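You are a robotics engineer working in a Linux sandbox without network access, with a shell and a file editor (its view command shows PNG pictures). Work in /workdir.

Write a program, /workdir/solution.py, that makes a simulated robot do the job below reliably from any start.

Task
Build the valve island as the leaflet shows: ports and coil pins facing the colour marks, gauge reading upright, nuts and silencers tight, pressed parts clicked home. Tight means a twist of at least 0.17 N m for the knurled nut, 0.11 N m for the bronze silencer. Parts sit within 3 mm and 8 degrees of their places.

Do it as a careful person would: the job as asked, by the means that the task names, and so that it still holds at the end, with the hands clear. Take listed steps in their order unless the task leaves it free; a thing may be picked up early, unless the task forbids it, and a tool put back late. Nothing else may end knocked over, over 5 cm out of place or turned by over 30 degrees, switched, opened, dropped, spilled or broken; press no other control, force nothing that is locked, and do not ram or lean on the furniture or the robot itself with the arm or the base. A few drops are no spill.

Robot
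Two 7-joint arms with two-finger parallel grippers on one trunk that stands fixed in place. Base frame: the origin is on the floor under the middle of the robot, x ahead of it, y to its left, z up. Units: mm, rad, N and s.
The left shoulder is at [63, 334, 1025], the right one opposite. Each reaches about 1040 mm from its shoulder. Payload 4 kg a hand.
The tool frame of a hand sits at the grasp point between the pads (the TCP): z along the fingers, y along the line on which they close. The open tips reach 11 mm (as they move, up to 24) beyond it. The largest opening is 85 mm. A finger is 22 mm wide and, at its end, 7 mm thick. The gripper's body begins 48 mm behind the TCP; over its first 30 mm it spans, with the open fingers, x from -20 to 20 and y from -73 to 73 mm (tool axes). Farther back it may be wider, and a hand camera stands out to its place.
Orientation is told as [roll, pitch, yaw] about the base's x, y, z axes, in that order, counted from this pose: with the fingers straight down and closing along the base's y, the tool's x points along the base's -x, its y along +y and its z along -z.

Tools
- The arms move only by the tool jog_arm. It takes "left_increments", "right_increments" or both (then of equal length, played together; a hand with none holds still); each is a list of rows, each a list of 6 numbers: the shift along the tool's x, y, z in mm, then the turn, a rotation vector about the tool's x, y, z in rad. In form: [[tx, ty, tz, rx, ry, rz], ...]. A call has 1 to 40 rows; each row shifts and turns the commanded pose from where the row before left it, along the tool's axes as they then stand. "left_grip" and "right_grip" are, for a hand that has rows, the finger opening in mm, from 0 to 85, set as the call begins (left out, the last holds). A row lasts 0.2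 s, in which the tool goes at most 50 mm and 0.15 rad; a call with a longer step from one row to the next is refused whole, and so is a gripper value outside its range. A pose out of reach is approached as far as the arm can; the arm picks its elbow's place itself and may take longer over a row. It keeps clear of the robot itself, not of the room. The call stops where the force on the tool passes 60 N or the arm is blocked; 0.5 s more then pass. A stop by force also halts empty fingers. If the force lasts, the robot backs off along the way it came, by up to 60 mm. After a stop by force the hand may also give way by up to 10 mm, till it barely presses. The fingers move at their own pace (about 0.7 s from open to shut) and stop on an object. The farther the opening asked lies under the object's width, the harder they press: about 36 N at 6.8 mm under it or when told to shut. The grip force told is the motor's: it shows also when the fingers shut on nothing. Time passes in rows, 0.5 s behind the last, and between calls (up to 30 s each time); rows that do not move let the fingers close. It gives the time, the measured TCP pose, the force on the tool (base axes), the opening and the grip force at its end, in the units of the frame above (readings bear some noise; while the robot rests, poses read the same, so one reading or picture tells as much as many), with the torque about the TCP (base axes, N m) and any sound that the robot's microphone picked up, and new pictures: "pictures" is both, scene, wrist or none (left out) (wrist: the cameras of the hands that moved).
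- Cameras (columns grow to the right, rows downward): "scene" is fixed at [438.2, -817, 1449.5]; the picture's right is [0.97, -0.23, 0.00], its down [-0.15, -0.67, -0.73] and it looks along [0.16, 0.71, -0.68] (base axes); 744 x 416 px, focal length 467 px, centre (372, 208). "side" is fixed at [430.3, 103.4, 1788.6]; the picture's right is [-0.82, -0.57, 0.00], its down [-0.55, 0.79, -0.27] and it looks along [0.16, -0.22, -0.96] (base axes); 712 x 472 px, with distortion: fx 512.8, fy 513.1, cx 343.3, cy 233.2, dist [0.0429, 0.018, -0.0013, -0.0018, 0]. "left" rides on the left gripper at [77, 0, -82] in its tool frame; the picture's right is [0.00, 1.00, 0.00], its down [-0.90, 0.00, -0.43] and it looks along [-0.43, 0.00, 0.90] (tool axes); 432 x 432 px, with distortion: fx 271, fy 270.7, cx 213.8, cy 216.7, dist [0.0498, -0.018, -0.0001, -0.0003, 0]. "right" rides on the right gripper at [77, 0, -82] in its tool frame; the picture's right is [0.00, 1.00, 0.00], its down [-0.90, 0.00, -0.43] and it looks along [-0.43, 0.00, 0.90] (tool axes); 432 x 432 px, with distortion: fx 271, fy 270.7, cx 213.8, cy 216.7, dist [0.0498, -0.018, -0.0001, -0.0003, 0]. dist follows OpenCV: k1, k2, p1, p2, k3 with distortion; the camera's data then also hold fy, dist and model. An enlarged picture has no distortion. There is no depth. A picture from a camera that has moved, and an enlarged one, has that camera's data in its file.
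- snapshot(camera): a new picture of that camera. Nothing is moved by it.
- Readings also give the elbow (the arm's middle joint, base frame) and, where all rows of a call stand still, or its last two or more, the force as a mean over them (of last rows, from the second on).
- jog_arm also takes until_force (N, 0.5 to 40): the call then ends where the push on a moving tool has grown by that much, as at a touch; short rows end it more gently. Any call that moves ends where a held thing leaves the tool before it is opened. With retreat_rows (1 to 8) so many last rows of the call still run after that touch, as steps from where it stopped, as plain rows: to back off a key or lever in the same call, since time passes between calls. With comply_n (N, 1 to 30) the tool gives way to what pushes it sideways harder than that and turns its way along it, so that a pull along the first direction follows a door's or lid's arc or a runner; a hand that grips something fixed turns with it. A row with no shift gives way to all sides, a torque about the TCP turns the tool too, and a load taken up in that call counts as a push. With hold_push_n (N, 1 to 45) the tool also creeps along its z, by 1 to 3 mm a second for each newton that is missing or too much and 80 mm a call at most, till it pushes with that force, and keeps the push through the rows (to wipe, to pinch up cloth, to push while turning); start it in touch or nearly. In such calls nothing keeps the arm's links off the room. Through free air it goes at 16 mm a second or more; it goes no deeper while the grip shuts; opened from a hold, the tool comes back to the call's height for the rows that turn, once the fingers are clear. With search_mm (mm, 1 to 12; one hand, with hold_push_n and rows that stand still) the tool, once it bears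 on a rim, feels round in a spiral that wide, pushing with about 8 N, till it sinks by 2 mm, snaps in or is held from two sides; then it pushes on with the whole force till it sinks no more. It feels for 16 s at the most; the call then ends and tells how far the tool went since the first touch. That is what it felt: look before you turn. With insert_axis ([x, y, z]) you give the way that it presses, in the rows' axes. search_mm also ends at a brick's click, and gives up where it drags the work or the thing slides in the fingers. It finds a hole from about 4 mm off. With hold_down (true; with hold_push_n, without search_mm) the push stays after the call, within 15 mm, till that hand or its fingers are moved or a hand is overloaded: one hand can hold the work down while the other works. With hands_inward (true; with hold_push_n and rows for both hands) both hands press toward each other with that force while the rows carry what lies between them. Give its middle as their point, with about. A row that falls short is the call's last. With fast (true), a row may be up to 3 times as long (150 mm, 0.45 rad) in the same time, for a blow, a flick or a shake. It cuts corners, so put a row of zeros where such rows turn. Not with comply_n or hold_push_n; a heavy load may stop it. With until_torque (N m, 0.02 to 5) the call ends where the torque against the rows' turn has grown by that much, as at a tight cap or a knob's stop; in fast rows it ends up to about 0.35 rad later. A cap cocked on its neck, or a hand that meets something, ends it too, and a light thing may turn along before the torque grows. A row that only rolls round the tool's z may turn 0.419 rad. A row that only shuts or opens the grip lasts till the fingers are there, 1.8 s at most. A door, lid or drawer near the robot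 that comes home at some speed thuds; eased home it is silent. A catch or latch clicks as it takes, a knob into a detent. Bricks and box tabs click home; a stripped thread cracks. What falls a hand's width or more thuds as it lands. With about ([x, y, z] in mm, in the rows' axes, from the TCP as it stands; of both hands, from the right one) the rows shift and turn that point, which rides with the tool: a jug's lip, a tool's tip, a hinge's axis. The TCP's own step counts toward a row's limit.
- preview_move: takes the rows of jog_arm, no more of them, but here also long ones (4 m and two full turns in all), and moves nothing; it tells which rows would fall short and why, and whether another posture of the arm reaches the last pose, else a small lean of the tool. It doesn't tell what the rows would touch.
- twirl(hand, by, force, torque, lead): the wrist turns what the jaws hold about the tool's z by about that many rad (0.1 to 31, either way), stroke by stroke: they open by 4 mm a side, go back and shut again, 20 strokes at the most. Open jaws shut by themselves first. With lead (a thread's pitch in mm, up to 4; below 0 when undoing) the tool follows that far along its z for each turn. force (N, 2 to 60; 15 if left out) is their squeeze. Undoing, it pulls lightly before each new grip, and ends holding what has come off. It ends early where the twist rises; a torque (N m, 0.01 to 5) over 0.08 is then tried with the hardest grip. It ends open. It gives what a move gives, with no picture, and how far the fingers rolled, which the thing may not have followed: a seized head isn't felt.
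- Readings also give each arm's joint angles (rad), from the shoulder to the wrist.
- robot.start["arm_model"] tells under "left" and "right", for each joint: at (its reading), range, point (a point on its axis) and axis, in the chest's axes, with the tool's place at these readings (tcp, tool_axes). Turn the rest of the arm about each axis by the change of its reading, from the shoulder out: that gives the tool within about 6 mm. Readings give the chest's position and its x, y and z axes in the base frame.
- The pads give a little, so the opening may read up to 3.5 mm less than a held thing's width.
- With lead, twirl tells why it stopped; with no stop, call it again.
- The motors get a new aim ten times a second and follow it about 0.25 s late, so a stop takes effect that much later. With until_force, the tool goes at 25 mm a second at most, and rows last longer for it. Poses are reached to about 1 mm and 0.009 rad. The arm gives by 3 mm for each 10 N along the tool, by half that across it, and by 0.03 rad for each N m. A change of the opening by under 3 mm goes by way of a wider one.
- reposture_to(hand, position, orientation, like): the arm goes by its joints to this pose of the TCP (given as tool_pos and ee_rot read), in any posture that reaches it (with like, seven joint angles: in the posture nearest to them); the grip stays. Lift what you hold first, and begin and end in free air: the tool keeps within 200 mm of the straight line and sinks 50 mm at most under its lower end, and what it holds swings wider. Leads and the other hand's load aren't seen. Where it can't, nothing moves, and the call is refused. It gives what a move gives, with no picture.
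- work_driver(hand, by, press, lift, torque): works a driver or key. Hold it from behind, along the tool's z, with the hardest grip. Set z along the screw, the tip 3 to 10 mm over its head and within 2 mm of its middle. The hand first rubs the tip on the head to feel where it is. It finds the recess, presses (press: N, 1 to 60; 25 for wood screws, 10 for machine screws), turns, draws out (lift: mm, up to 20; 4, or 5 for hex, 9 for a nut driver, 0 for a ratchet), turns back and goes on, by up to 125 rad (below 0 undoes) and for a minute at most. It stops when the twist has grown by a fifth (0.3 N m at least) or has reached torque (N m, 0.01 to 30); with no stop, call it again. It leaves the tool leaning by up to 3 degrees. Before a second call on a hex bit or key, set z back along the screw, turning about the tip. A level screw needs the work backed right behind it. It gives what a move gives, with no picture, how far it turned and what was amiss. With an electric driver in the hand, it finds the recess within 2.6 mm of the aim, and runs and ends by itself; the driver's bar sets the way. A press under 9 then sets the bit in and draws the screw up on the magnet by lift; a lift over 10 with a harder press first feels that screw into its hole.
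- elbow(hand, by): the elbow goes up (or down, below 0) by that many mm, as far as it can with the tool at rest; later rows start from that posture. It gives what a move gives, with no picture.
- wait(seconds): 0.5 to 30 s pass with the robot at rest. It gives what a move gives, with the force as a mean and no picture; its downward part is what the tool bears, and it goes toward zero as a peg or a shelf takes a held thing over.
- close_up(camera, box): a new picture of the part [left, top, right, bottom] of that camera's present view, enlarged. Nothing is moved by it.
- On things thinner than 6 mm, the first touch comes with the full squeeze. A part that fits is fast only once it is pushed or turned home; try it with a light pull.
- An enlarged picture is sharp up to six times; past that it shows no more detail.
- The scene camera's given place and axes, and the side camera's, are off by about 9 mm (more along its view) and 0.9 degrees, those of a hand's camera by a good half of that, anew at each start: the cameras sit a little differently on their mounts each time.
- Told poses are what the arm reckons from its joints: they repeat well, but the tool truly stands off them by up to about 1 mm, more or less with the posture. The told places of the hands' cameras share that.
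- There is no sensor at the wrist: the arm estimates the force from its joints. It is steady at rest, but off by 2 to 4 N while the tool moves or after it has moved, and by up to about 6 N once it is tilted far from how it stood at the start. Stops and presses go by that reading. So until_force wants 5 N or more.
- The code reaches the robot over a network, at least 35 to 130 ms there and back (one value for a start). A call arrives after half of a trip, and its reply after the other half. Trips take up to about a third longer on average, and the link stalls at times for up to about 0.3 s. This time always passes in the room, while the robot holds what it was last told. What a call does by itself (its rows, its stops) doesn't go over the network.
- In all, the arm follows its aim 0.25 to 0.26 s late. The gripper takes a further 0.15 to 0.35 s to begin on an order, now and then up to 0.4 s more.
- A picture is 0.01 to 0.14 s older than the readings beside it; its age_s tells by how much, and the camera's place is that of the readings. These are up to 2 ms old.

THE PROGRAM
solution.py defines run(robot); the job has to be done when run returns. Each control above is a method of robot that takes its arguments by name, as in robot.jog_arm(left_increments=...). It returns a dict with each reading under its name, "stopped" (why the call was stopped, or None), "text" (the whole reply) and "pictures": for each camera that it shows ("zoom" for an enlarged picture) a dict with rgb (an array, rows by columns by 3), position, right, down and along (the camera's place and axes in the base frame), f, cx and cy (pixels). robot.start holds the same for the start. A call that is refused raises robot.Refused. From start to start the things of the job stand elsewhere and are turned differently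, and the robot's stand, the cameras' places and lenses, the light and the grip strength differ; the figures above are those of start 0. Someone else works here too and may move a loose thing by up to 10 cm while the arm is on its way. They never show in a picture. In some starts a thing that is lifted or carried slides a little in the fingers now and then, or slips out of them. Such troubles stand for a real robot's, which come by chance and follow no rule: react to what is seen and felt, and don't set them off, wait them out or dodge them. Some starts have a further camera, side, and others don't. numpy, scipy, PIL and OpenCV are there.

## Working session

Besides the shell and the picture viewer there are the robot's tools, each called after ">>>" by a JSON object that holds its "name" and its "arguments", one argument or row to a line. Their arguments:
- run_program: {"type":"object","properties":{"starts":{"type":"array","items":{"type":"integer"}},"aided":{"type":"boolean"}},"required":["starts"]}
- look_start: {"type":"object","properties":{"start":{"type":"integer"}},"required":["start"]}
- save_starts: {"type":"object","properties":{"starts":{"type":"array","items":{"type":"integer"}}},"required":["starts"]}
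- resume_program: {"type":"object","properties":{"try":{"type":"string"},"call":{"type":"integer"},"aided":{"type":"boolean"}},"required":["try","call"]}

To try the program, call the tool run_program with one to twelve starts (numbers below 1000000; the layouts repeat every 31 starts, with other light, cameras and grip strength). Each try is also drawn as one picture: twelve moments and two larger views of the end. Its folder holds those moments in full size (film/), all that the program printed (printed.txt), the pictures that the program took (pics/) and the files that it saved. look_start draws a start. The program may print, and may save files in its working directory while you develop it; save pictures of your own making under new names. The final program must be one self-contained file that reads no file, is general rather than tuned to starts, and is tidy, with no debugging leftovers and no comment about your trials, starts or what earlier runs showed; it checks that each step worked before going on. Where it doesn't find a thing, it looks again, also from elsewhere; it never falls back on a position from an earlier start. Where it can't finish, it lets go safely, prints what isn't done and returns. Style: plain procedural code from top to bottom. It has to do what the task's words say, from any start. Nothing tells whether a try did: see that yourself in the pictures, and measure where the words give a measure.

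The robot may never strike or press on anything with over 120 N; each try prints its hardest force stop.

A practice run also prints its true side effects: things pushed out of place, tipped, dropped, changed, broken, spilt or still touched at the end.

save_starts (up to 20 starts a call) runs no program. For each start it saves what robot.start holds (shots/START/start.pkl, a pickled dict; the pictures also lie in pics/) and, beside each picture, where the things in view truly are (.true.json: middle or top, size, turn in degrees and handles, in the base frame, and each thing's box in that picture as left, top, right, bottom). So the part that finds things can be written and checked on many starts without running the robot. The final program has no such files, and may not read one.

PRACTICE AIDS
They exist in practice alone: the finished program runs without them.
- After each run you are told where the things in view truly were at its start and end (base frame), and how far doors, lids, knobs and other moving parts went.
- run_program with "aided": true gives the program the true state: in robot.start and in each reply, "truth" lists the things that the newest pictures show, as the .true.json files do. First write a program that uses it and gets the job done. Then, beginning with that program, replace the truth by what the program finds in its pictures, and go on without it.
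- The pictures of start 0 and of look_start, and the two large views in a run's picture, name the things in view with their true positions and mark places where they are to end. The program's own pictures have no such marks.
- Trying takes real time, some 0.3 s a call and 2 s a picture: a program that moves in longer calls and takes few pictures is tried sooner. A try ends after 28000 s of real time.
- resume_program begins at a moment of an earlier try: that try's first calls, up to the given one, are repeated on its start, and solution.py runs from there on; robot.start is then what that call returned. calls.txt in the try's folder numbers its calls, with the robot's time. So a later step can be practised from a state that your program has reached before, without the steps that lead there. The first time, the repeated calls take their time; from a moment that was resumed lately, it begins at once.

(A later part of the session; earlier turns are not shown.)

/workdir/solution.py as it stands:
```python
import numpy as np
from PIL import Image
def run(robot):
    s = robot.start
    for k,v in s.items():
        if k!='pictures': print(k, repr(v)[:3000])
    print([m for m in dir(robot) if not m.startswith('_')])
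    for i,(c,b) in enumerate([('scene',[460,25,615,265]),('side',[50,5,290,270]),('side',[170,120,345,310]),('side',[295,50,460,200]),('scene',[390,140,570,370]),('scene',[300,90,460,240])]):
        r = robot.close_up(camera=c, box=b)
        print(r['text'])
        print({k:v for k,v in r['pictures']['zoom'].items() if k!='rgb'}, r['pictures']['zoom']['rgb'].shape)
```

View /workdir/runs/001_start0/pics/002_zoom.png

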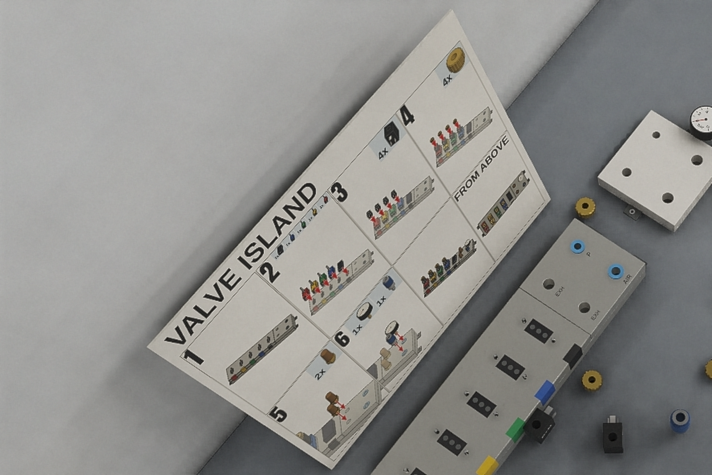

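View /workdir/runs/001_start0/pics/003_zoom.png

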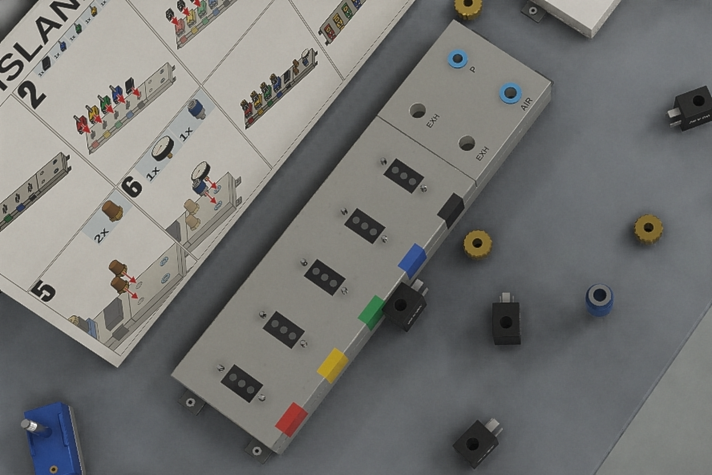

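View /workdir/runs/001_start0/pics/004_zoom.png

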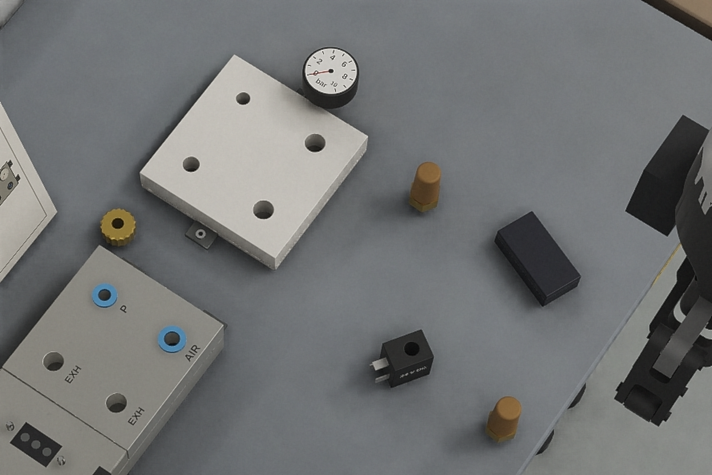

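View /workdir/pics/m1.png

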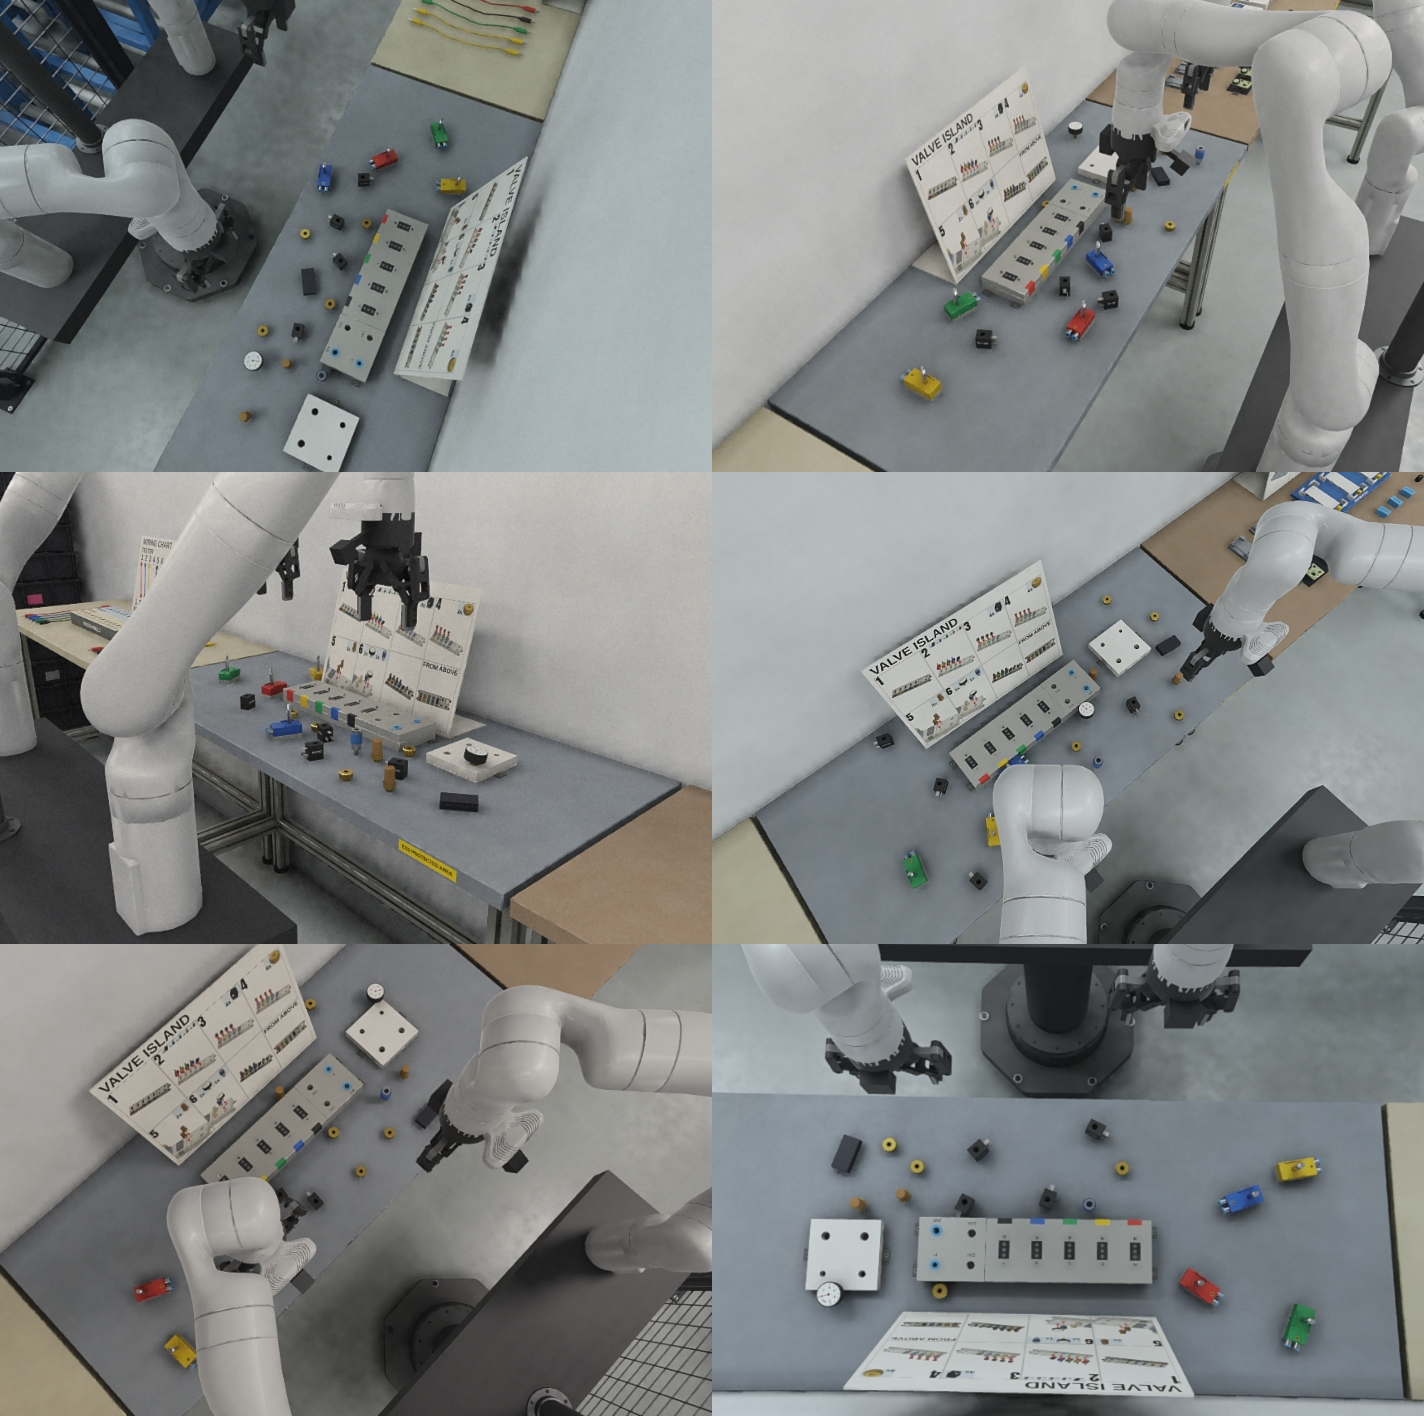

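```bash
cd /workdir; cat > t.py <<'EOF'
import json,glob,pickle,numpy as np
for s in range(16):
    th={}
    for f in glob.glob(f'shots/{s}/pics/*.true.json'):
        for t in json.load(open(f))['things']:
            th[(t['name'],tuple(t['centre']))]=t
    st=pickle.load(open(f'shots/{s}/start.pkl','rb'))
    print(s,len(th),st['left_tool_pos'],st['right_tool_pos'],st['chest position'],list(st['pictures']), st['pictures']['scene']['position'],st['pictures']['scene']['rgb'].shape, st['pictures']['left']['rgb'].shape, st['pictures']['left']['f'],st['pictures']['left'].get('dist'))
    print('   ', '; '.join(f"{k[0].split()[0][:3]} {t['centre'][0]:.0f},{t['centre'][1]:.0f},{t['foot_top_z'][0]:.0f} y{t['yaw']:.0f}"+(f" T{t['tilt']}" if t['tilt'] else '') for k,t in sorted(th.items())))
EOF
python3 t.py; python3 -c "
from PIL import Image
ims=[Image.open(f'shots/{i}/pics/000_scene.png') for i in range(1,9)]
W=max(i.size[0] for i in ims);H=max(i.size[1] for i in ims)
m=Image.new('RGB',(W*2,H*4))
for k,i in enumerate(ims): m.paste(i,((k%2)*W,(k//2)*H))
m.save('pics/m2.png')
"
```

```text
0 16 [375.4, 22.7, 1027.4] [450.1, -305.4, 1051.6] [-0.0, 0.2, 1024.8] ['scene', 'right', 'left', 'side'] [ 438.2 -817.  1449.5] (416, 744, 3) (432, 432, 3) 271.0 [ 0.0498 -0.018  -0.0001 -0.0003  0.    ]
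    air 572,-139,740 y-69; bla 573,-452,740 y67; blu 864,210,740 y-128; bro 526,-331,740 y21; bro 664,-446,740 y87; gre 657,256,740 y-27; knu 577,-220,740 y-6; knu 599,90,740 y-144; knu 688,-126,740 y-78; knu 827,-303,740 y104; red 551,256,740 y1; sol 588,8,740 y-8; sol 608,-329,740 y146; sol 629,-87,740 y36; sol 705,-51,740 y1; yel 757,208,740 y-78
1 16 [417.3, 192.5, 1095.1] [502.7, -206.4, 1013.4] [-0.0, 0.0, 1024.7] ['scene', 'right', 'left', 'side'] [ 409.   471.1 1665.5] (416, 744, 3) (432, 432, 3) 271.0 [ 0.0498 -0.018  -0.0001 -0.0003  0.    ]
    air 733,-300,740 y-55; bla 616,-123,740 y-150; blu 539,131,740 y18; bro 622,-433,740 y-142; bro 654,-307,740 y94; gre 759,365,740 y33; knu 558,-21,740 y-153; knu 572,-266,740 y166; knu 681,64,740 y-117; knu 683,-152,740 y47; red 654,239,740 y-42; sol 612,37,740 y-98; sol 634,170,740 y115; sol 645,-239,740 y14; sol 659,-50,740 y-115; yel 835,236,740 y-69
2 16 [434.5, 150.3, 1051.6] [470.7, -272.1, 1025.8] [0.0, 0.0, 1024.7] ['scene', 'right', 'left', 'side'] [ 606.4 -661.7 1598.5] (416, 744, 3) (432, 432, 3) 271.0 [ 0.0498 -0.018  -0.0001 -0.0003  0.    ]
    air 484,-430,740 y57; bla 546,-325,740 y43; blu 531,39,740 y-118; bro 544,-127,740 y175; bro 585,-247,740 y57; gre 719,280,740 y-22; knu 451,-157,740 y88; knu 568,-126,740 y70; knu 581,-435,740 y-49; knu 734,-85,740 y-8; red 490,209,740 y179; sol 471,124,740 y134; sol 564,137,740 y-151; sol 570,-61,740 y44; sol 628,328,740 y-66; yel 672,469,740 y88
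3 16 [532.5, 107.3, 1022.0] [451.8, -301.3, 1042.2] [0.0, 0.1, 1024.9] ['scene', 'right', 'left', 'side'] [ 438.2  728.2 1530. ] (416, 744, 3) (432, 432, 3) 271.0 [ 0.0498 -0.018  -0.0001 -0.0003  0.    ]
    air 545,-131,740 y131; bla 534,-393,740 y39; blu 494,33,740 y-110; bro 487,-282,740 y150; bro 554,-180,740 y-23; gre 618,450,740 y120; knu 462,-200,740 y-62; knu 566,15,740 y-111; knu 574,115,740 y119; knu 620,-198,740 y-81; red 637,270,740 y102; sol 471,-90,740 y-107; sol 536,-246,740 y-159; sol 539,236,740 y115; sol 547,-37,740 y-13; yel 791,303,740 y156
4 16 [446.0, 111.1, 1037.5] [508.1, -325.1, 1016.5] [-0.0, -0.0, 1024.8] ['scene', 'right', 'left', 'side'] [ 544.5  725.9 1916.9] (416, 744, 3) (432, 432, 3) 271.0 [ 0.0498 -0.018  -0.0001 -0.0003  0.    ]
    air 530,-92,740 y17; bla 651,-454,740 y172; blu 649,63,740 y3; bro 564,-394,740 y-65; bro 710,-239,740 y-110; gre 609,361,740 y78; knu 493,-332,740 y-75; knu 596,-85,740 y9; knu 737,-488,740 y-98; knu 861,-426,740 y-63; red 555,72,740 y48; sol 507,272,740 y100; sol 581,-261,740 y-106; sol 721,222,740 y-140; sol 902,262,740 y163; yel 566,182,740 y59
5 16 [523.3, 145.8, 1027.1] [431.7, -158.0, 1077.4] [0.0, 0.1, 1024.9] ['scene', 'right', 'left', 'side'] [ 692.  -658.4 1572.4] (416, 744, 3) (432, 432, 3) 271.0 [ 0.0498 -0.018  -0.0001 -0.0003  0.    ]
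    air 617,-243,740 y24; bla 521,-284,740 y3; blu 634,198,740 y-158; bro 624,-313,740 y98; bro 785,-86,740 y-173; gre 534,237,740 y157; knu 538,-86,740 y141; knu 553,-192,740 y174; knu 641,-107,740 y65; knu 894,-287,740 y-116; red 666,384,740 y-27; sol 566,29,740 y86; sol 598,273,740 y16; sol 624,78,740 y169; sol 747,216,740 y129; yel 534,423,740 y-88
6 16 [439.8, 132.4, 1081.9] [501.1, -209.5, 1016.8] [-0.0, -0.1, 1024.6] ['scene', 'right', 'left', 'side'] [ 356.5  791.2 1427.8] (416, 744, 3) (432, 432, 3) 271.0 [ 0.0498 -0.018  -0.0001 -0.0003  0.    ]
    air 643,55,740 y165; bla 555,-360,740 y-108; blu 627,314,740 y20; bro 628,-257,740 y-113; bro 644,-331,740 y0; gre 835,400,740 y69; knu 539,-288,740 y157; knu 574,114,740 y-105; knu 577,-238,740 y28; knu 786,-190,740 y-167; red 774,243,740 y145; sol 509,71,740 y153; sol 544,-131,740 y-137; sol 626,-12,740 y-111; sol 645,-156,740 y64; yel 573,414,740 y-170
7 16 [441.8, 127.7, 1076.9] [437.5, -322.4, 1075.3] [0.0, 0.0, 1024.7] ['scene', 'right', 'left', 'side'] [ 759.3 -710.6 1648.3] (416, 744, 3) (432, 432, 3) 271.0 [ 0.0498 -0.018  -0.0001 -0.0003  0.    ]
    air 910,-274,740 y-84; bla 537,-519,740 y32; blu 589,1,740 y-98; bro 593,-148,740 y-53; bro 749,-530,740 y-158; gre 750,260,740 y-16; knu 535,54,740 y-163; knu 613,-295,740 y100; knu 621,-192,740 y98; knu 631,-89,740 y140; red 630,338,740 y26; sol 505,-105,740 y141; sol 513,-202,740 y-173; sol 572,220,740 y34; sol 605,73,740 y-90; yel 622,154,740 y72
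8 16 [452.6, 80.5, 1076.1] [533.6, -330.1, 1000.7] [0.1, 0.2, 1024.8] ['scene', 'right', 'left', 'side'] [ 316.7  866.9 1788.2] (416, 744, 3) (432, 432, 3) 271.0 [ 0.0498 -0.018  -0.0001 -0.0003  0.    ]
    air 608,-200,736 y-100 T91; bla 792,-559,740 y-148; blu 557,69,740 y36; bro 740,-299,735 y14 T91; bro 847,-473,740 y153; gre 787,180,740 y163; knu 505,-329,740 y119; knu 572,-349,740 y91; knu 625,-149,740 y87; knu 672,-562,740 y163; red 617,-9,740 y108; sol 510,254,740 y151; sol 578,-128,740 y-14; sol 599,-70,740 y-129; sol 656,341,740 y-95; yel 657,229,740 y-1
9 16 [518.5, 162.7, 1006.7] [478.5, -257.5, 1003.4] [0.1, -0.0, 1024.6] ['scene', 'right', 'left', 'side'] [ 446.   732.4 1586.1] (416, 744, 3) (432, 432, 3) 271.0 [ 0.0498 -0.018  -0.0001 -0.0003  0.    ]
    air 543,-194,740 y-141; bla 415,-79,740 y-108; blu 523,161,740 y-20; bro 488,-81,740 y-13; bro 541,-432,740 y32; gre 543,270,740 y-46; knu 471,230,740 y-174; knu 476,-336,740 y122; knu 486,1,740 y156; knu 688,-178,740 y-171; red 708,407,740 y45; sol 400,95,740 y71; sol 436,307,740 y13; sol 487,54,740 y-73; sol 515,-128,740 y73; yel 674,282,740 y11
10 16 [531.9, 109.9, 995.3] [482.8, -330.0, 1046.6] [0.2, -0.0, 1024.7] ['scene', 'right', 'left', 'side'] [ 634.3 -776.  1620. ] (416, 744, 3) (432, 432, 3) 271.0 [ 0.0498 -0.018  -0.0001 -0.0003  0.    ]
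    air 568,-231,740 y76; bla 496,-211,740 y-64; blu 826,167,740 y119; bro 455,-165,740 y-136; bro 499,-285,740 y-116; gre 545,-65,740 y49; knu 490,-457,740 y-81; knu 565,151,740 y136; knu 600,-168,740 y-67; knu 791,-367,740 y25; red 581,230,740 y96; sol 457,229,740 y-121; sol 510,13,740 y-95; sol 512,-144,740 y-29; sol 560,-363,740 y-14; yel 801,329,740 y120
11 16 [517.0, 166.4, 1016.7] [413.3, -201.9, 1090.7] [-0.1, 0.1, 1024.8] ['scene', 'right', 'left', 'side'] [ 656.7 -714.7 1651.8] (416, 744, 3) (432, 432, 3) 271.0 [ 0.0498 -0.018  -0.0001 -0.0003  0.    ]
    air 694,-322,740 y150; bla 481,-110,740 y-139; blu 501,353,740 y162; bro 454,-334,740 y99; bro 455,-178,740 y123; gre 756,230,740 y89; knu 557,-324,740 y165; knu 570,-271,740 y-10; knu 698,-527,740 y-18; knu 787,-502,740 y116; red 535,270,740 y-104; sol 462,174,740 y171; sol 583,86,740 y58; sol 608,157,740 y-62; sol 668,167,740 y42; yel 723,308,740 y-127
12 16 [497.9, 217.9, 1033.3] [494.9, -225.2, 1015.2] [-0.0, -0.1, 1024.7] ['scene', 'right', 'left', 'side'] [ 788.   621.1 1650.9] (416, 744, 3) (432, 432, 3) 271.0 [ 0.0498 -0.018  -0.0001 -0.0003  0.    ]
    air 701,-195,740 y63; bla 556,-294,740 y135; blu 720,245,740 y101; bro 581,-226,740 y-55; bro 659,-97,740 y-47; gre 751,323,740 y-112; knu 538,-78,740 y-146; knu 631,-145,740 y-64; knu 644,-49,740 y-58; knu 704,105,740 y116; red 575,257,740 y-27; sol 579,-133,740 y97; sol 581,-13,740 y5; sol 628,386,740 y-38; sol 638,36,740 y86; yel 894,380,740 y-52
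13 16 [521.7, 151.6, 1005.5] [507.2, -338.9, 994.2] [-0.1, -0.1, 1024.7] ['scene', 'right', 'left', 'side'] [ 727.9 -740.4 1554.1] (416, 744, 3) (432, 432, 3) 271.0 [ 0.0498 -0.018  -0.0001 -0.0003  0.    ]
    air 654,-263,740 y162; bla 894,-416,740 y-25; blu 521,34,740 y-156; bro 534,-436,740 y-90; bro 789,-330,740 y-15; gre 598,381,740 y22; knu 534,-368,740 y-31; knu 555,-90,740 y57; knu 599,-37,740 y-149; knu 654,-81,740 y60; red 744,167,740 y92; sol 575,-235,740 y-153; sol 585,-443,740 y-104; sol 637,139,740 y-174; sol 655,249,740 y85; yel 789,260,740 y138
14 16 [511.3, 186.1, 1030.3] [490.5, -234.1, 1048.7] [-0.0, 0.1, 1024.9] ['scene', 'right', 'left', 'side'] [  603.3 -1081.8  1804.6] (416, 744, 3) (432, 432, 3) 271.0 [ 0.0498 -0.018  -0.0001 -0.0003  0.    ]
    air 890,-380,736 y-85 T91; bla 638,-394,740 y-58; blu 807,163,740 y-77; bro 609,-553,740 y-93; bro 640,-203,740 y-24; gre 772,324,740 y131; knu 544,-309,740 y4; knu 554,-446,740 y80; knu 556,-545,740 y149; knu 582,-48,740 y-95; red 603,131,740 y75; sol 499,58,740 y-166; sol 532,-360,740 y0; sol 584,-296,740 y180; sol 628,56,740 y78; yel 596,248,740 y-67
15 16 [435.7, 148.2, 1075.9] [505.2, -200.8, 1012.8] [-0.0, 0.2, 1024.8] ['scene', 'right', 'left', 'side'] [ 688.5  521.6 1679.3] (416, 744, 3) (432, 432, 3) 271.0 [ 0.0498 -0.018  -0.0001 -0.0003  0.    ]
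    air 701,-112,735 y11 T33; bla 421,-305,740 y-175; blu 617,354,740 y63; bro 583,-376,740 y-52; bro 667,-197,740 y-29; gre 444,128,740 y92; knu 409,-87,740 y59; knu 448,-201,740 y-179; knu 718,-203,740 y-135; knu 802,-380,740 y-105; red 436,206,740 y175; sol 490,-104,740 y59; sol 528,-12,740 y-144; sol 671,290,740 y63; sol 691,360,740 y151; yel 772,334,740 y100
```

View /workdir/pics/m2.png

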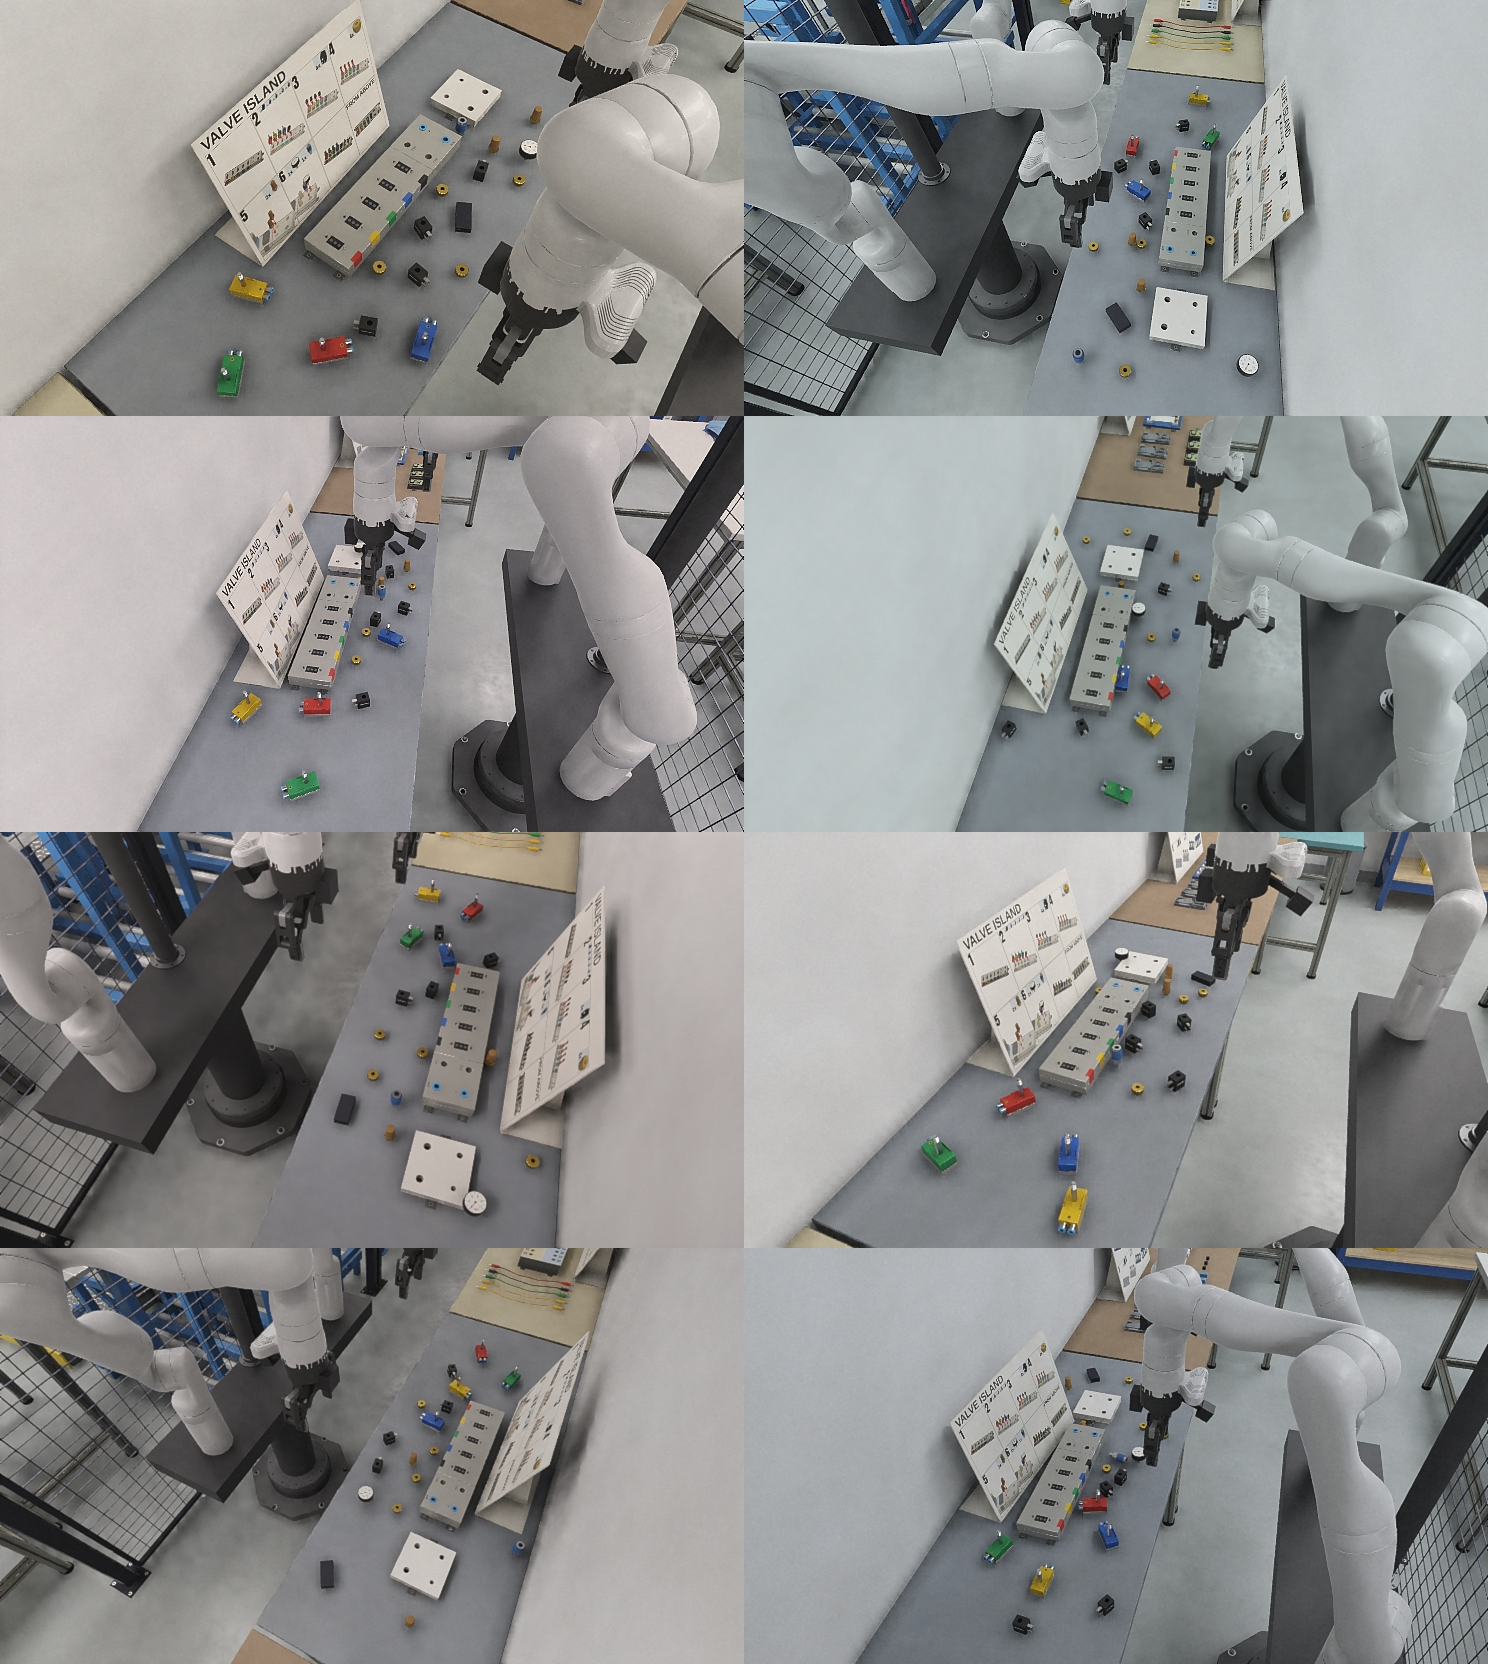

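```bash
cd /workdir; mkdir -p dev; cat > dev/base.py <<'EOF'
import numpy as np, cv2, pickle, time
from scipy.spatial.transform import Rotation as Rot
DOWN=np.diag([-1.,1,-1])
S={}
def rz(a): return Rot.from_rotvec([0,0,a]).as_matrix()
def ry(a): return Rot.from_rotvec([0,a,0]).as_matrix()
def rx(a): return Rot.from_rotvec([a,0,0]).as_matrix()
D=np.radians
def T(p,R=np.eye(3)):
    M=np.eye(4);M[:3,:3]=R;M[:3,3]=p;return M
def call(name,**kw):
    r=getattr(S['robot'],name)(**kw)
    if 'left_tool_pos' in r: S['r']=r
    return r
def tool(h,r=None):
    r=r or S['r']
    return T(r[h+'_tool_pos'],Rot.from_euler('xyz',r[h+'_ee_rot']).as_matrix()@DOWN)
def rows_between(A,B,mm=40,rad=0.14):
    rv=Rot.from_matrix(A[:3,:3].T@B[:3,:3]).as_rotvec()
    n=max(1,int(np.ceil(max(np.linalg.norm(B[:3,3]-A[:3,3])/mm,np.linalg.norm(rv)/rad))))
    rows=[];R=A[:3,:3];st=Rot.from_rotvec(rv/n).as_matrix()
    for i in range(n):
        rows.append([float(v) for v in np.r_[R.T@(B[:3,3]-A[:3,3])/n,rv/n]]);R=R@st
    return rows
def go(h,*poses,mm=40,rad=0.14,grip=None,still=0,**kw):
    A=tool(h);rows=[]
    for B in poses: rows+=rows_between(A,B,mm,rad);A=B
    rows+=[[0.]*6]*still
    for i in range(0,len(rows),40):
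        k={h+'_increments':rows[i:i+40]}
        if grip is not None:k[h+'_grip']=grip
        r=call('jog_arm',**k,**kw)
        if r['stopped']: break
    return r
def G(p,az,tilt):
    "camera on top; fingers point toward azimuth az, tilted from vertical"
    return T(p,rz(D(az))@ry(-D(tilt))@rz(np.pi)@DOWN)
def rep(h,tag='',r=None):
    r=r or S['r']
    ex=[l for l in r['text'].split('\n') if not l.startswith(('left_','right_','chest','clock'))]
    print(tag,'t',r['clock'],r[h+'_tool_pos'],r[h+'_ee_rot'],'F',r[h+'_contact_force'],'M',r[h+'_moment'],'w',r[h+'_width'],r[h+'_finger_force'],'q',r[h+'_joint angles'],ex)
LOG=[]
def snap(h,box=None,tag=''):
    r=call('snapshot',camera=h) if box is None else call('close_up',camera=h,box=[int(v) for v in box])
    p=list(r['pictures'].values())[0]
    LOG.append(dict(pic=p,hand=h,tool=tool(h) if h in('left','right') else None,tag=tag,truth=r.get('truth'),width=S['r'].get(h+'_width')))
    return r
def dump():
    pickle.dump(LOG,open('log.pkl','wb'))
EOF
cat > dev/e1.py <<'EOF'
def run(robot):
    S['robot']=robot;S['r']=robot.start
    t0=time.time()
    h='left'
    go(h,T([480,200,1020],rz(D(90))@DOWN),G([520,200,1020],0,0),G([600,50,1000],-10,80));rep(h)
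    r=snap(h);print(r['text'],r.keys())
    go(h,G([640,-60,900],0,88));rep(h)
    snap(h)
    snap(h,[0,100,216,316]);snap(h,[216,100,432,316]);snap(h,[100,50,332,282])
    go(h,G([700,200,950],0,25));rep(h)
    snap(h)
    go(h,G([720,0,880],0,25));rep(h)
    snap(h);snap(h,[108,108,324,324])
    go(h,G([600,256,850],0,25));rep(h)
    snap(h);snap(h,[108,108,324,324])
    go(h,G([480,300,950],0,25));rep(h)
    h='right'
    go(h,T([480,-300,1020],rz(D(-90))@DOWN),G([520,-300,1020],0,0),G([650,-350,950],0,25));rep(h)
    snap(h)
    go(h,G([730,-190,860],0,25));rep(h)
    snap(h);snap(h,[108,108,324,324])
    for p in ([780,-80,860],[780,-200,860],[760,-200,860]):
        r=call('preview_move',right_increments=rows_between(tool(h),G(p,0,0)));print(r['text']);print({k:v for k,v in r.items() if k!='text'})
    print(time.time()-t0)
    dump()
EOF
cat dev/base.py dev/e1.py > solution.py
```

```text
(no output)
```

>>> {"name": "run_program", "arguments": {
  "starts": [0],
  "aided": true
}}

```text
start 0: the program ran to its end; ended at 31 s after 24 calls; force stops 0; side effects: none; picture: runs/003_start0/film.png
truly, at the start (base frame, mm): solenoid coil middle [629.0, -87.0, 755.0], turned 36.0 degrees; solenoid coil middle [588.0, 8.0, 755.0], turned -8.0 degrees; solenoid coil middle [705.0, -51.0, 755.0], turned 1.0 degrees; solenoid coil middle [608.0, -329.0, 755.0], turned 146.0 degrees; red valve middle [551.0, 256.0, 775.0], turned 1.0 degrees; knurled nut middle [599.0, 90.0, 747.0], turned -144.0 degrees; yellow valve middle [757.0, 208.0, 775.0], turned -78.0 degrees; knurled nut middle [827.0, -303.0, 747.0], turned 104.0 degrees; green valve middle [657.0, 256.0, 775.0], turned -27.0 degrees; knurled nut middle [577.0, -220.0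, 747.0], turned -6.0 degrees; blue valve middle [864.0, 210.0, 775.0], turned -128.0 degrees; knurled nut middle [688.0, -126.0, 747.0], turned -78.0 degrees; blanking plate middle [573.0, -452.0, 748.0], turned 67.0 degrees; bronze silencer middle [664.0, -446.0, 762.0], turned 87.0 degrees; bronze silencer middle [526.0, -331.0, 762.0], turned 21.0 degrees; air coupling middle [572.0, -139.0, 766.0], turned -69.0 degrees
truly, at the end (base frame, mm): solenoid coil middle [629.0, -87.0, 755.0], turned 36.0 degrees; solenoid coil middle [588.0, 8.0, 755.0], turned -8.0 degrees; solenoid coil middle [705.0, -51.0, 755.0], turned 1.0 degrees; solenoid coil middle [608.0, -329.0, 755.0], turned 146.0 degrees; red valve middle [551.0, 256.0, 775.0], turned 1.0 degrees; knurled nut middle [599.0, 90.0, 747.0], turned -144.0 degrees; yellow valve middle [757.0, 208.0, 775.0], turned -78.0 degrees; knurled nut middle [827.0, -303.0, 747.0], turned 104.0 degrees; green valve middle [657.0, 256.0, 775.0], turned -27.0 degrees; knurled nut middle [577.0, -220.0, 747.0], turned -6.0 degrees; blue valve middle [864.0, 210.0, 775.0], turned -128.0 degrees; knurled nut middle [688.0, -126.0, 747.0], turned -78.0 degrees; blanking plate middle [573.0, -452.0, 748.0], turned 67.0 degrees; bronze silencer middle [664.0, -446.0, 762.0], turned 87.0 degrees; bronze silencer middle [526.0, -331.0, 762.0], turned 21.0 degrees; air coupling middle [572.0, -139.0, 766.0], turned -69.0 degrees
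139.0, 766.0], 'size': [23.0, 23.0, 52.0], 'yaw': -69.0, 'tilt': 0, 'foot_top_z': [740.0, 792.0]}], 'pictures': {}}
every row is in reach
{'stopped': None, 'every row is in reach': '', 'truth': [{'name': 'solenoid coil', 'centre': [629.0, -87.0, 755.0], 'size': [22.0, 38.0, 30.0], 'yaw': 36.0, 'tilt': 0, 'foot_top_z': [740.0, 770.0]}, {'name': 'solenoid coil', 'centre': [588.0, 8.0, 755.0], 'size': [22.0, 38.0, 30.0], 'yaw': -8.0, 'tilt': 0, 'foot_top_z': [740.0, 770.0]}, {'name': 'solenoid coil', 'centre': [705.0, -51.0, 755.0], 'size': [22.0, 38.0, 30.0], 'yaw': 1.0, 'tilt': 0, 'foot_top_z': [740.0, 770.0]}, {'name': 'solenoid coil', 'centre': [608.0, -329.0, 755.0], 'size': [22.0, 38.0, 30.0], 'yaw': 146.0, 'tilt': 0, 'foot_top_z': [740.0, 770.0]}, {'name': 'red valve', 'centre': [551.0, 256.0, 775.0], 'size': [30.0, 68.0, 70.0], 'yaw': 1.0, 'tilt': 0, 'foot_top_z': [740.0, 810.0]}, {'name': 'knurled nut', 'centre': [599.0, 90.0, 747.0], 'size': [25.0, 25.0, 15.0], 'yaw': -144.0, 'tilt': 0, 'foot_top_z': [740.0, 755.0]}, {'name': 'yellow valve', 'centre': [757.0, 208.0, 775.0], 'size': [30.0, 68.0, 70.0], 'yaw': -78.0, 'tilt': 0, 'foot_top_z': [740.0, 810.0]}, {'name': 'knurled nut', 'centre': [827.0, -303.0, 747.0], 'size': [25.0, 25.0, 15.0], 'yaw': 104.0, 'tilt': 0, 'foot_top_z': [740.0, 755.0]}, {'name': 'green valve', 'centre': [657.0, 256.0, 775.0], 'size': [30.0, 68.0, 70.0], 'yaw': -27.0, 'tilt': 0, 'foot_top_z': [740.0, 810.0]}, {'name': 'knurled nut', 'centre': [577.0, -220.0, 747.0], 'size': [25.0, 25.0, 15.0], 'yaw': -6.0, 'tilt': 0, 'foot_top_z': [740.0, 755.0]}, {'name': 'blue valve', 'centre': [864.0, 210.0, 775.0], 'size': [30.0, 68.0, 70.0], 'yaw': -128.0, 'tilt': 0, 'foot_top_z': [740.0, 810.0]}, {'name': 'knurled nut', 'centre': [688.0, -126.0, 747.0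], 'size': [25.0, 25.0, 15.0], 'yaw': -78.0, 'tilt': 0, 'foot_top_z': [740.0, 755.0]}, {'name': 'blanking plate', 'centre': [573.0, -452.0, 748.0], 'size': [30.0, 60.0, 16.0], 'yaw': 67.0, 'tilt': 0, 'foot_top_z': [740.0, 756.0]}, {'name': 'bronze silencer', 'centre': [664.0, -446.0, 762.0], 'size': [20.0, 23.0, 44.0], 'yaw': 87.0, 'tilt': 0, 'foot_top_z': [740.0, 784.0]}, {'name': 'bronze silencer', 'centre': [526.0, -331.0, 762.0], 'size': [20.0, 23.0, 44.0], 'yaw': 21.0, 'tilt': 0, 'foot_top_z': [740.0, 784.0]}, {'name': 'air coupling', 'centre': [572.0, -139.0, 766.0], 'size': [23.0, 23.0, 52.0], 'yaw': -69.0, 'tilt': 0, 'foot_top_z': [740.0, 792.0]}], 'pictures': {}}
25.0473849773407
```

```bash
cd /workdir; cat runs/002*/printed.txt | cut -c1-700; ls runs/002*/ runs/002*/pics | grep -v json; cat runs/002*/calls.txt | cut -c1-200 | head
```

```text
cat: 'runs/002*/printed.txt': No such file or directory
ls: cannot access 'runs/002*/': No such file or directory
ls: cannot access 'runs/002*/pics': No such file or directory
cat: 'runs/002*/calls.txt': No such file or directory
```

```bash
cd /workdir; cut -c1-330 runs/003*/printed.txt | grep -v "^{"; ls runs/003*/ runs/003*/pics | grep -v json | tr '\n' ' '; cut -c1-150 runs/003*/calls.txt | head -5
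cat > dev/mont.py <<'EOF'
import sys
from PIL import Image, ImageDraw
def mont(files,out,cols=3,scale=1.0):
    ims=[Image.open(f).convert('RGB') if isinstance(f,str) else Image.fromarray(f) for f in files]
    ims=[i.resize((int(i.size[0]*scale),int(i.size[1]*scale)),Image.LANCZOS) for i in ims]
    W=max(i.size[0] for i in ims);H=max(i.size[1] for i in ims)
    m=Image.new('RGB',(W*min(cols,len(ims)),H*((len(ims)+cols-1)//cols)))
    for k,i in enumerate(ims):
        if isinstance(files[k],str): ImageDraw.Draw(i).text((2,2),files[k].split('/')[-1][:-4],fill=(255,255,0))
        m.paste(i,((k%cols)*W,(k//cols)*H))
    m.save(out)
if __name__=='__main__':
    mont(sys.argv[3:],'/workdir/pics/m.png',int(sys.argv[1]),float(sys.argv[2]))
EOF
python3 dev/mont.py 3 1 $(ls runs/003*/pics/*.png | grep -v /000_)
```

```text
 t 7.7 [599.8, 50.2, 999.9] [-0.011, 1.393, 2.959] F [2.0, 0.8, -0.3] M [-0.35, 0.14, 0.17] w 85.1 0.1 q [1.468, 0.92, 1.063, 2.274, -0.269, -0.831, -0.672] ["left joints allow a turn about the tool's z of: [4.363, -5.585]"]
taken dict_keys(['stopped', 'text', 'taken', 'truth', 'pictures'])
 t 9.7 [640.3, -60.5, 900.1] [0.015, 1.538, -3.126] F [1.7, 0.9, 0.6] M [-0.49, 0.09, 0.4] w 85.1 0.0 q [1.686, 1.693, 1.382, 1.74, -1.169, -0.152, -0.548] ["left joints allow a turn about the tool's z of: [5.585, -3.142]"]
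 t 13.6 [700.0, 200.2, 949.7] [-0.002, 0.436, 3.14] F [0.2, -0.4, -0.4] M [-0.02, -0.02, 0.31] w 85.1 0.1 q [0.433, 0.625, 0.316, 1.417, -0.141, 0.698, -0.126] ["left joints allow a turn about the tool's z of: [4.014, -3.491]"]
 t 16.3 [720.2, 1.1, 881.3] [-0.002, 0.434, 3.142] F [0.4, -0.9, -1.6] M [0.0, -0.22, 0.26] w 85.1 0.1 q [0.721, 0.929, 0.386, 1.061, -0.117, 0.81, -0.478] ["left joints allow a turn about the tool's z of: [4.014, -2.967]"]
 t 18.9 [600.8, 256.9, 849.3] [0.0, 0.44, 3.14] F [0.9, -1.0, -0.3] M [0.07, 0.07, 0.26] w 85.1 0.1 q [0.295, 0.567, 0.171, 1.93, -0.094, 0.216, -0.08] ["left joints allow a turn about the tool's z of: [4.363, -4.014]"]
 t 21.5 [480.5, 298.8, 949.2] [0.0, 0.438, 3.138] F [0.6, -1.1, -1.5] M [-0.16, -0.1, 0.17] w 85.1 0.2 q [0.316, 0.136, 0.241, 2.178, 0.003, 0.393, -0.084] ["left joints allow a turn about the tool's z of: [4.363, -4.189]"]
 t 27.9 [649.7, -349.4, 950.0] [-0.005, 0.429, 3.14] F [-0.3, -0.6, -1.6] M [0.16, -0.11, 0.09] w 85.1 0.1 q [-0.37, 0.534, -0.489, 1.635, 0.415, 0.623, -0.297] ["right joints allow a turn about the tool's z of: [4.014, -3.84]"]
 t 29.9 [730.7, -189.8, 860.2] [0.007, 0.445, -3.138] F [-2.1, -0.1, -2.3] M [0.04, -0.43, 0.03] w 85.1 0.1 q [0.106, 0.813, -0.272, 1.388, 0.576, 0.593, -0.674] ["right joints allow a turn about the tool's z of: [3.491, -4.014]"]
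right hand would fall short: row 4 (row 4: joint 4 at its end (1 is at the shoulder); short by 24.0 mm and 0.087 rad; no clear posture reaches the last pose from here; it does with the tool turned by [0.367, -0.367, 0.0] rad about the base axes)
right hand would fall short: row 4 (row 4: joint 4 at its end (1 is at the shoulder); short by 3.0 mm and 0.035 rad; no clear posture reaches the last pose from here; it does with the tool turned by [0.192, -0.192, 0.0] rad about the base axes)
every row is in reach
25.0473849773407
runs/003_start0/: calls.txt film film.png log.pkl pics printed.txt solution.py  runs/003_start0/pics: 000_left.png 000_right.png 000_scene.png 000_side.png 003_left.png 005_left.png 006_zoom.png 007_zoom.png 008_zoom.png 011_left.png 013_left.png 014_zoom.png 017_left.png 018_zoom.png 022_right.png 024_right.png 025_zoom.png 1 7.7 s jog_arm
2 7.9 s snapshot
3 9.7 s jog_arm
4 9.8 s snapshot
5 9.9 s close_up
```

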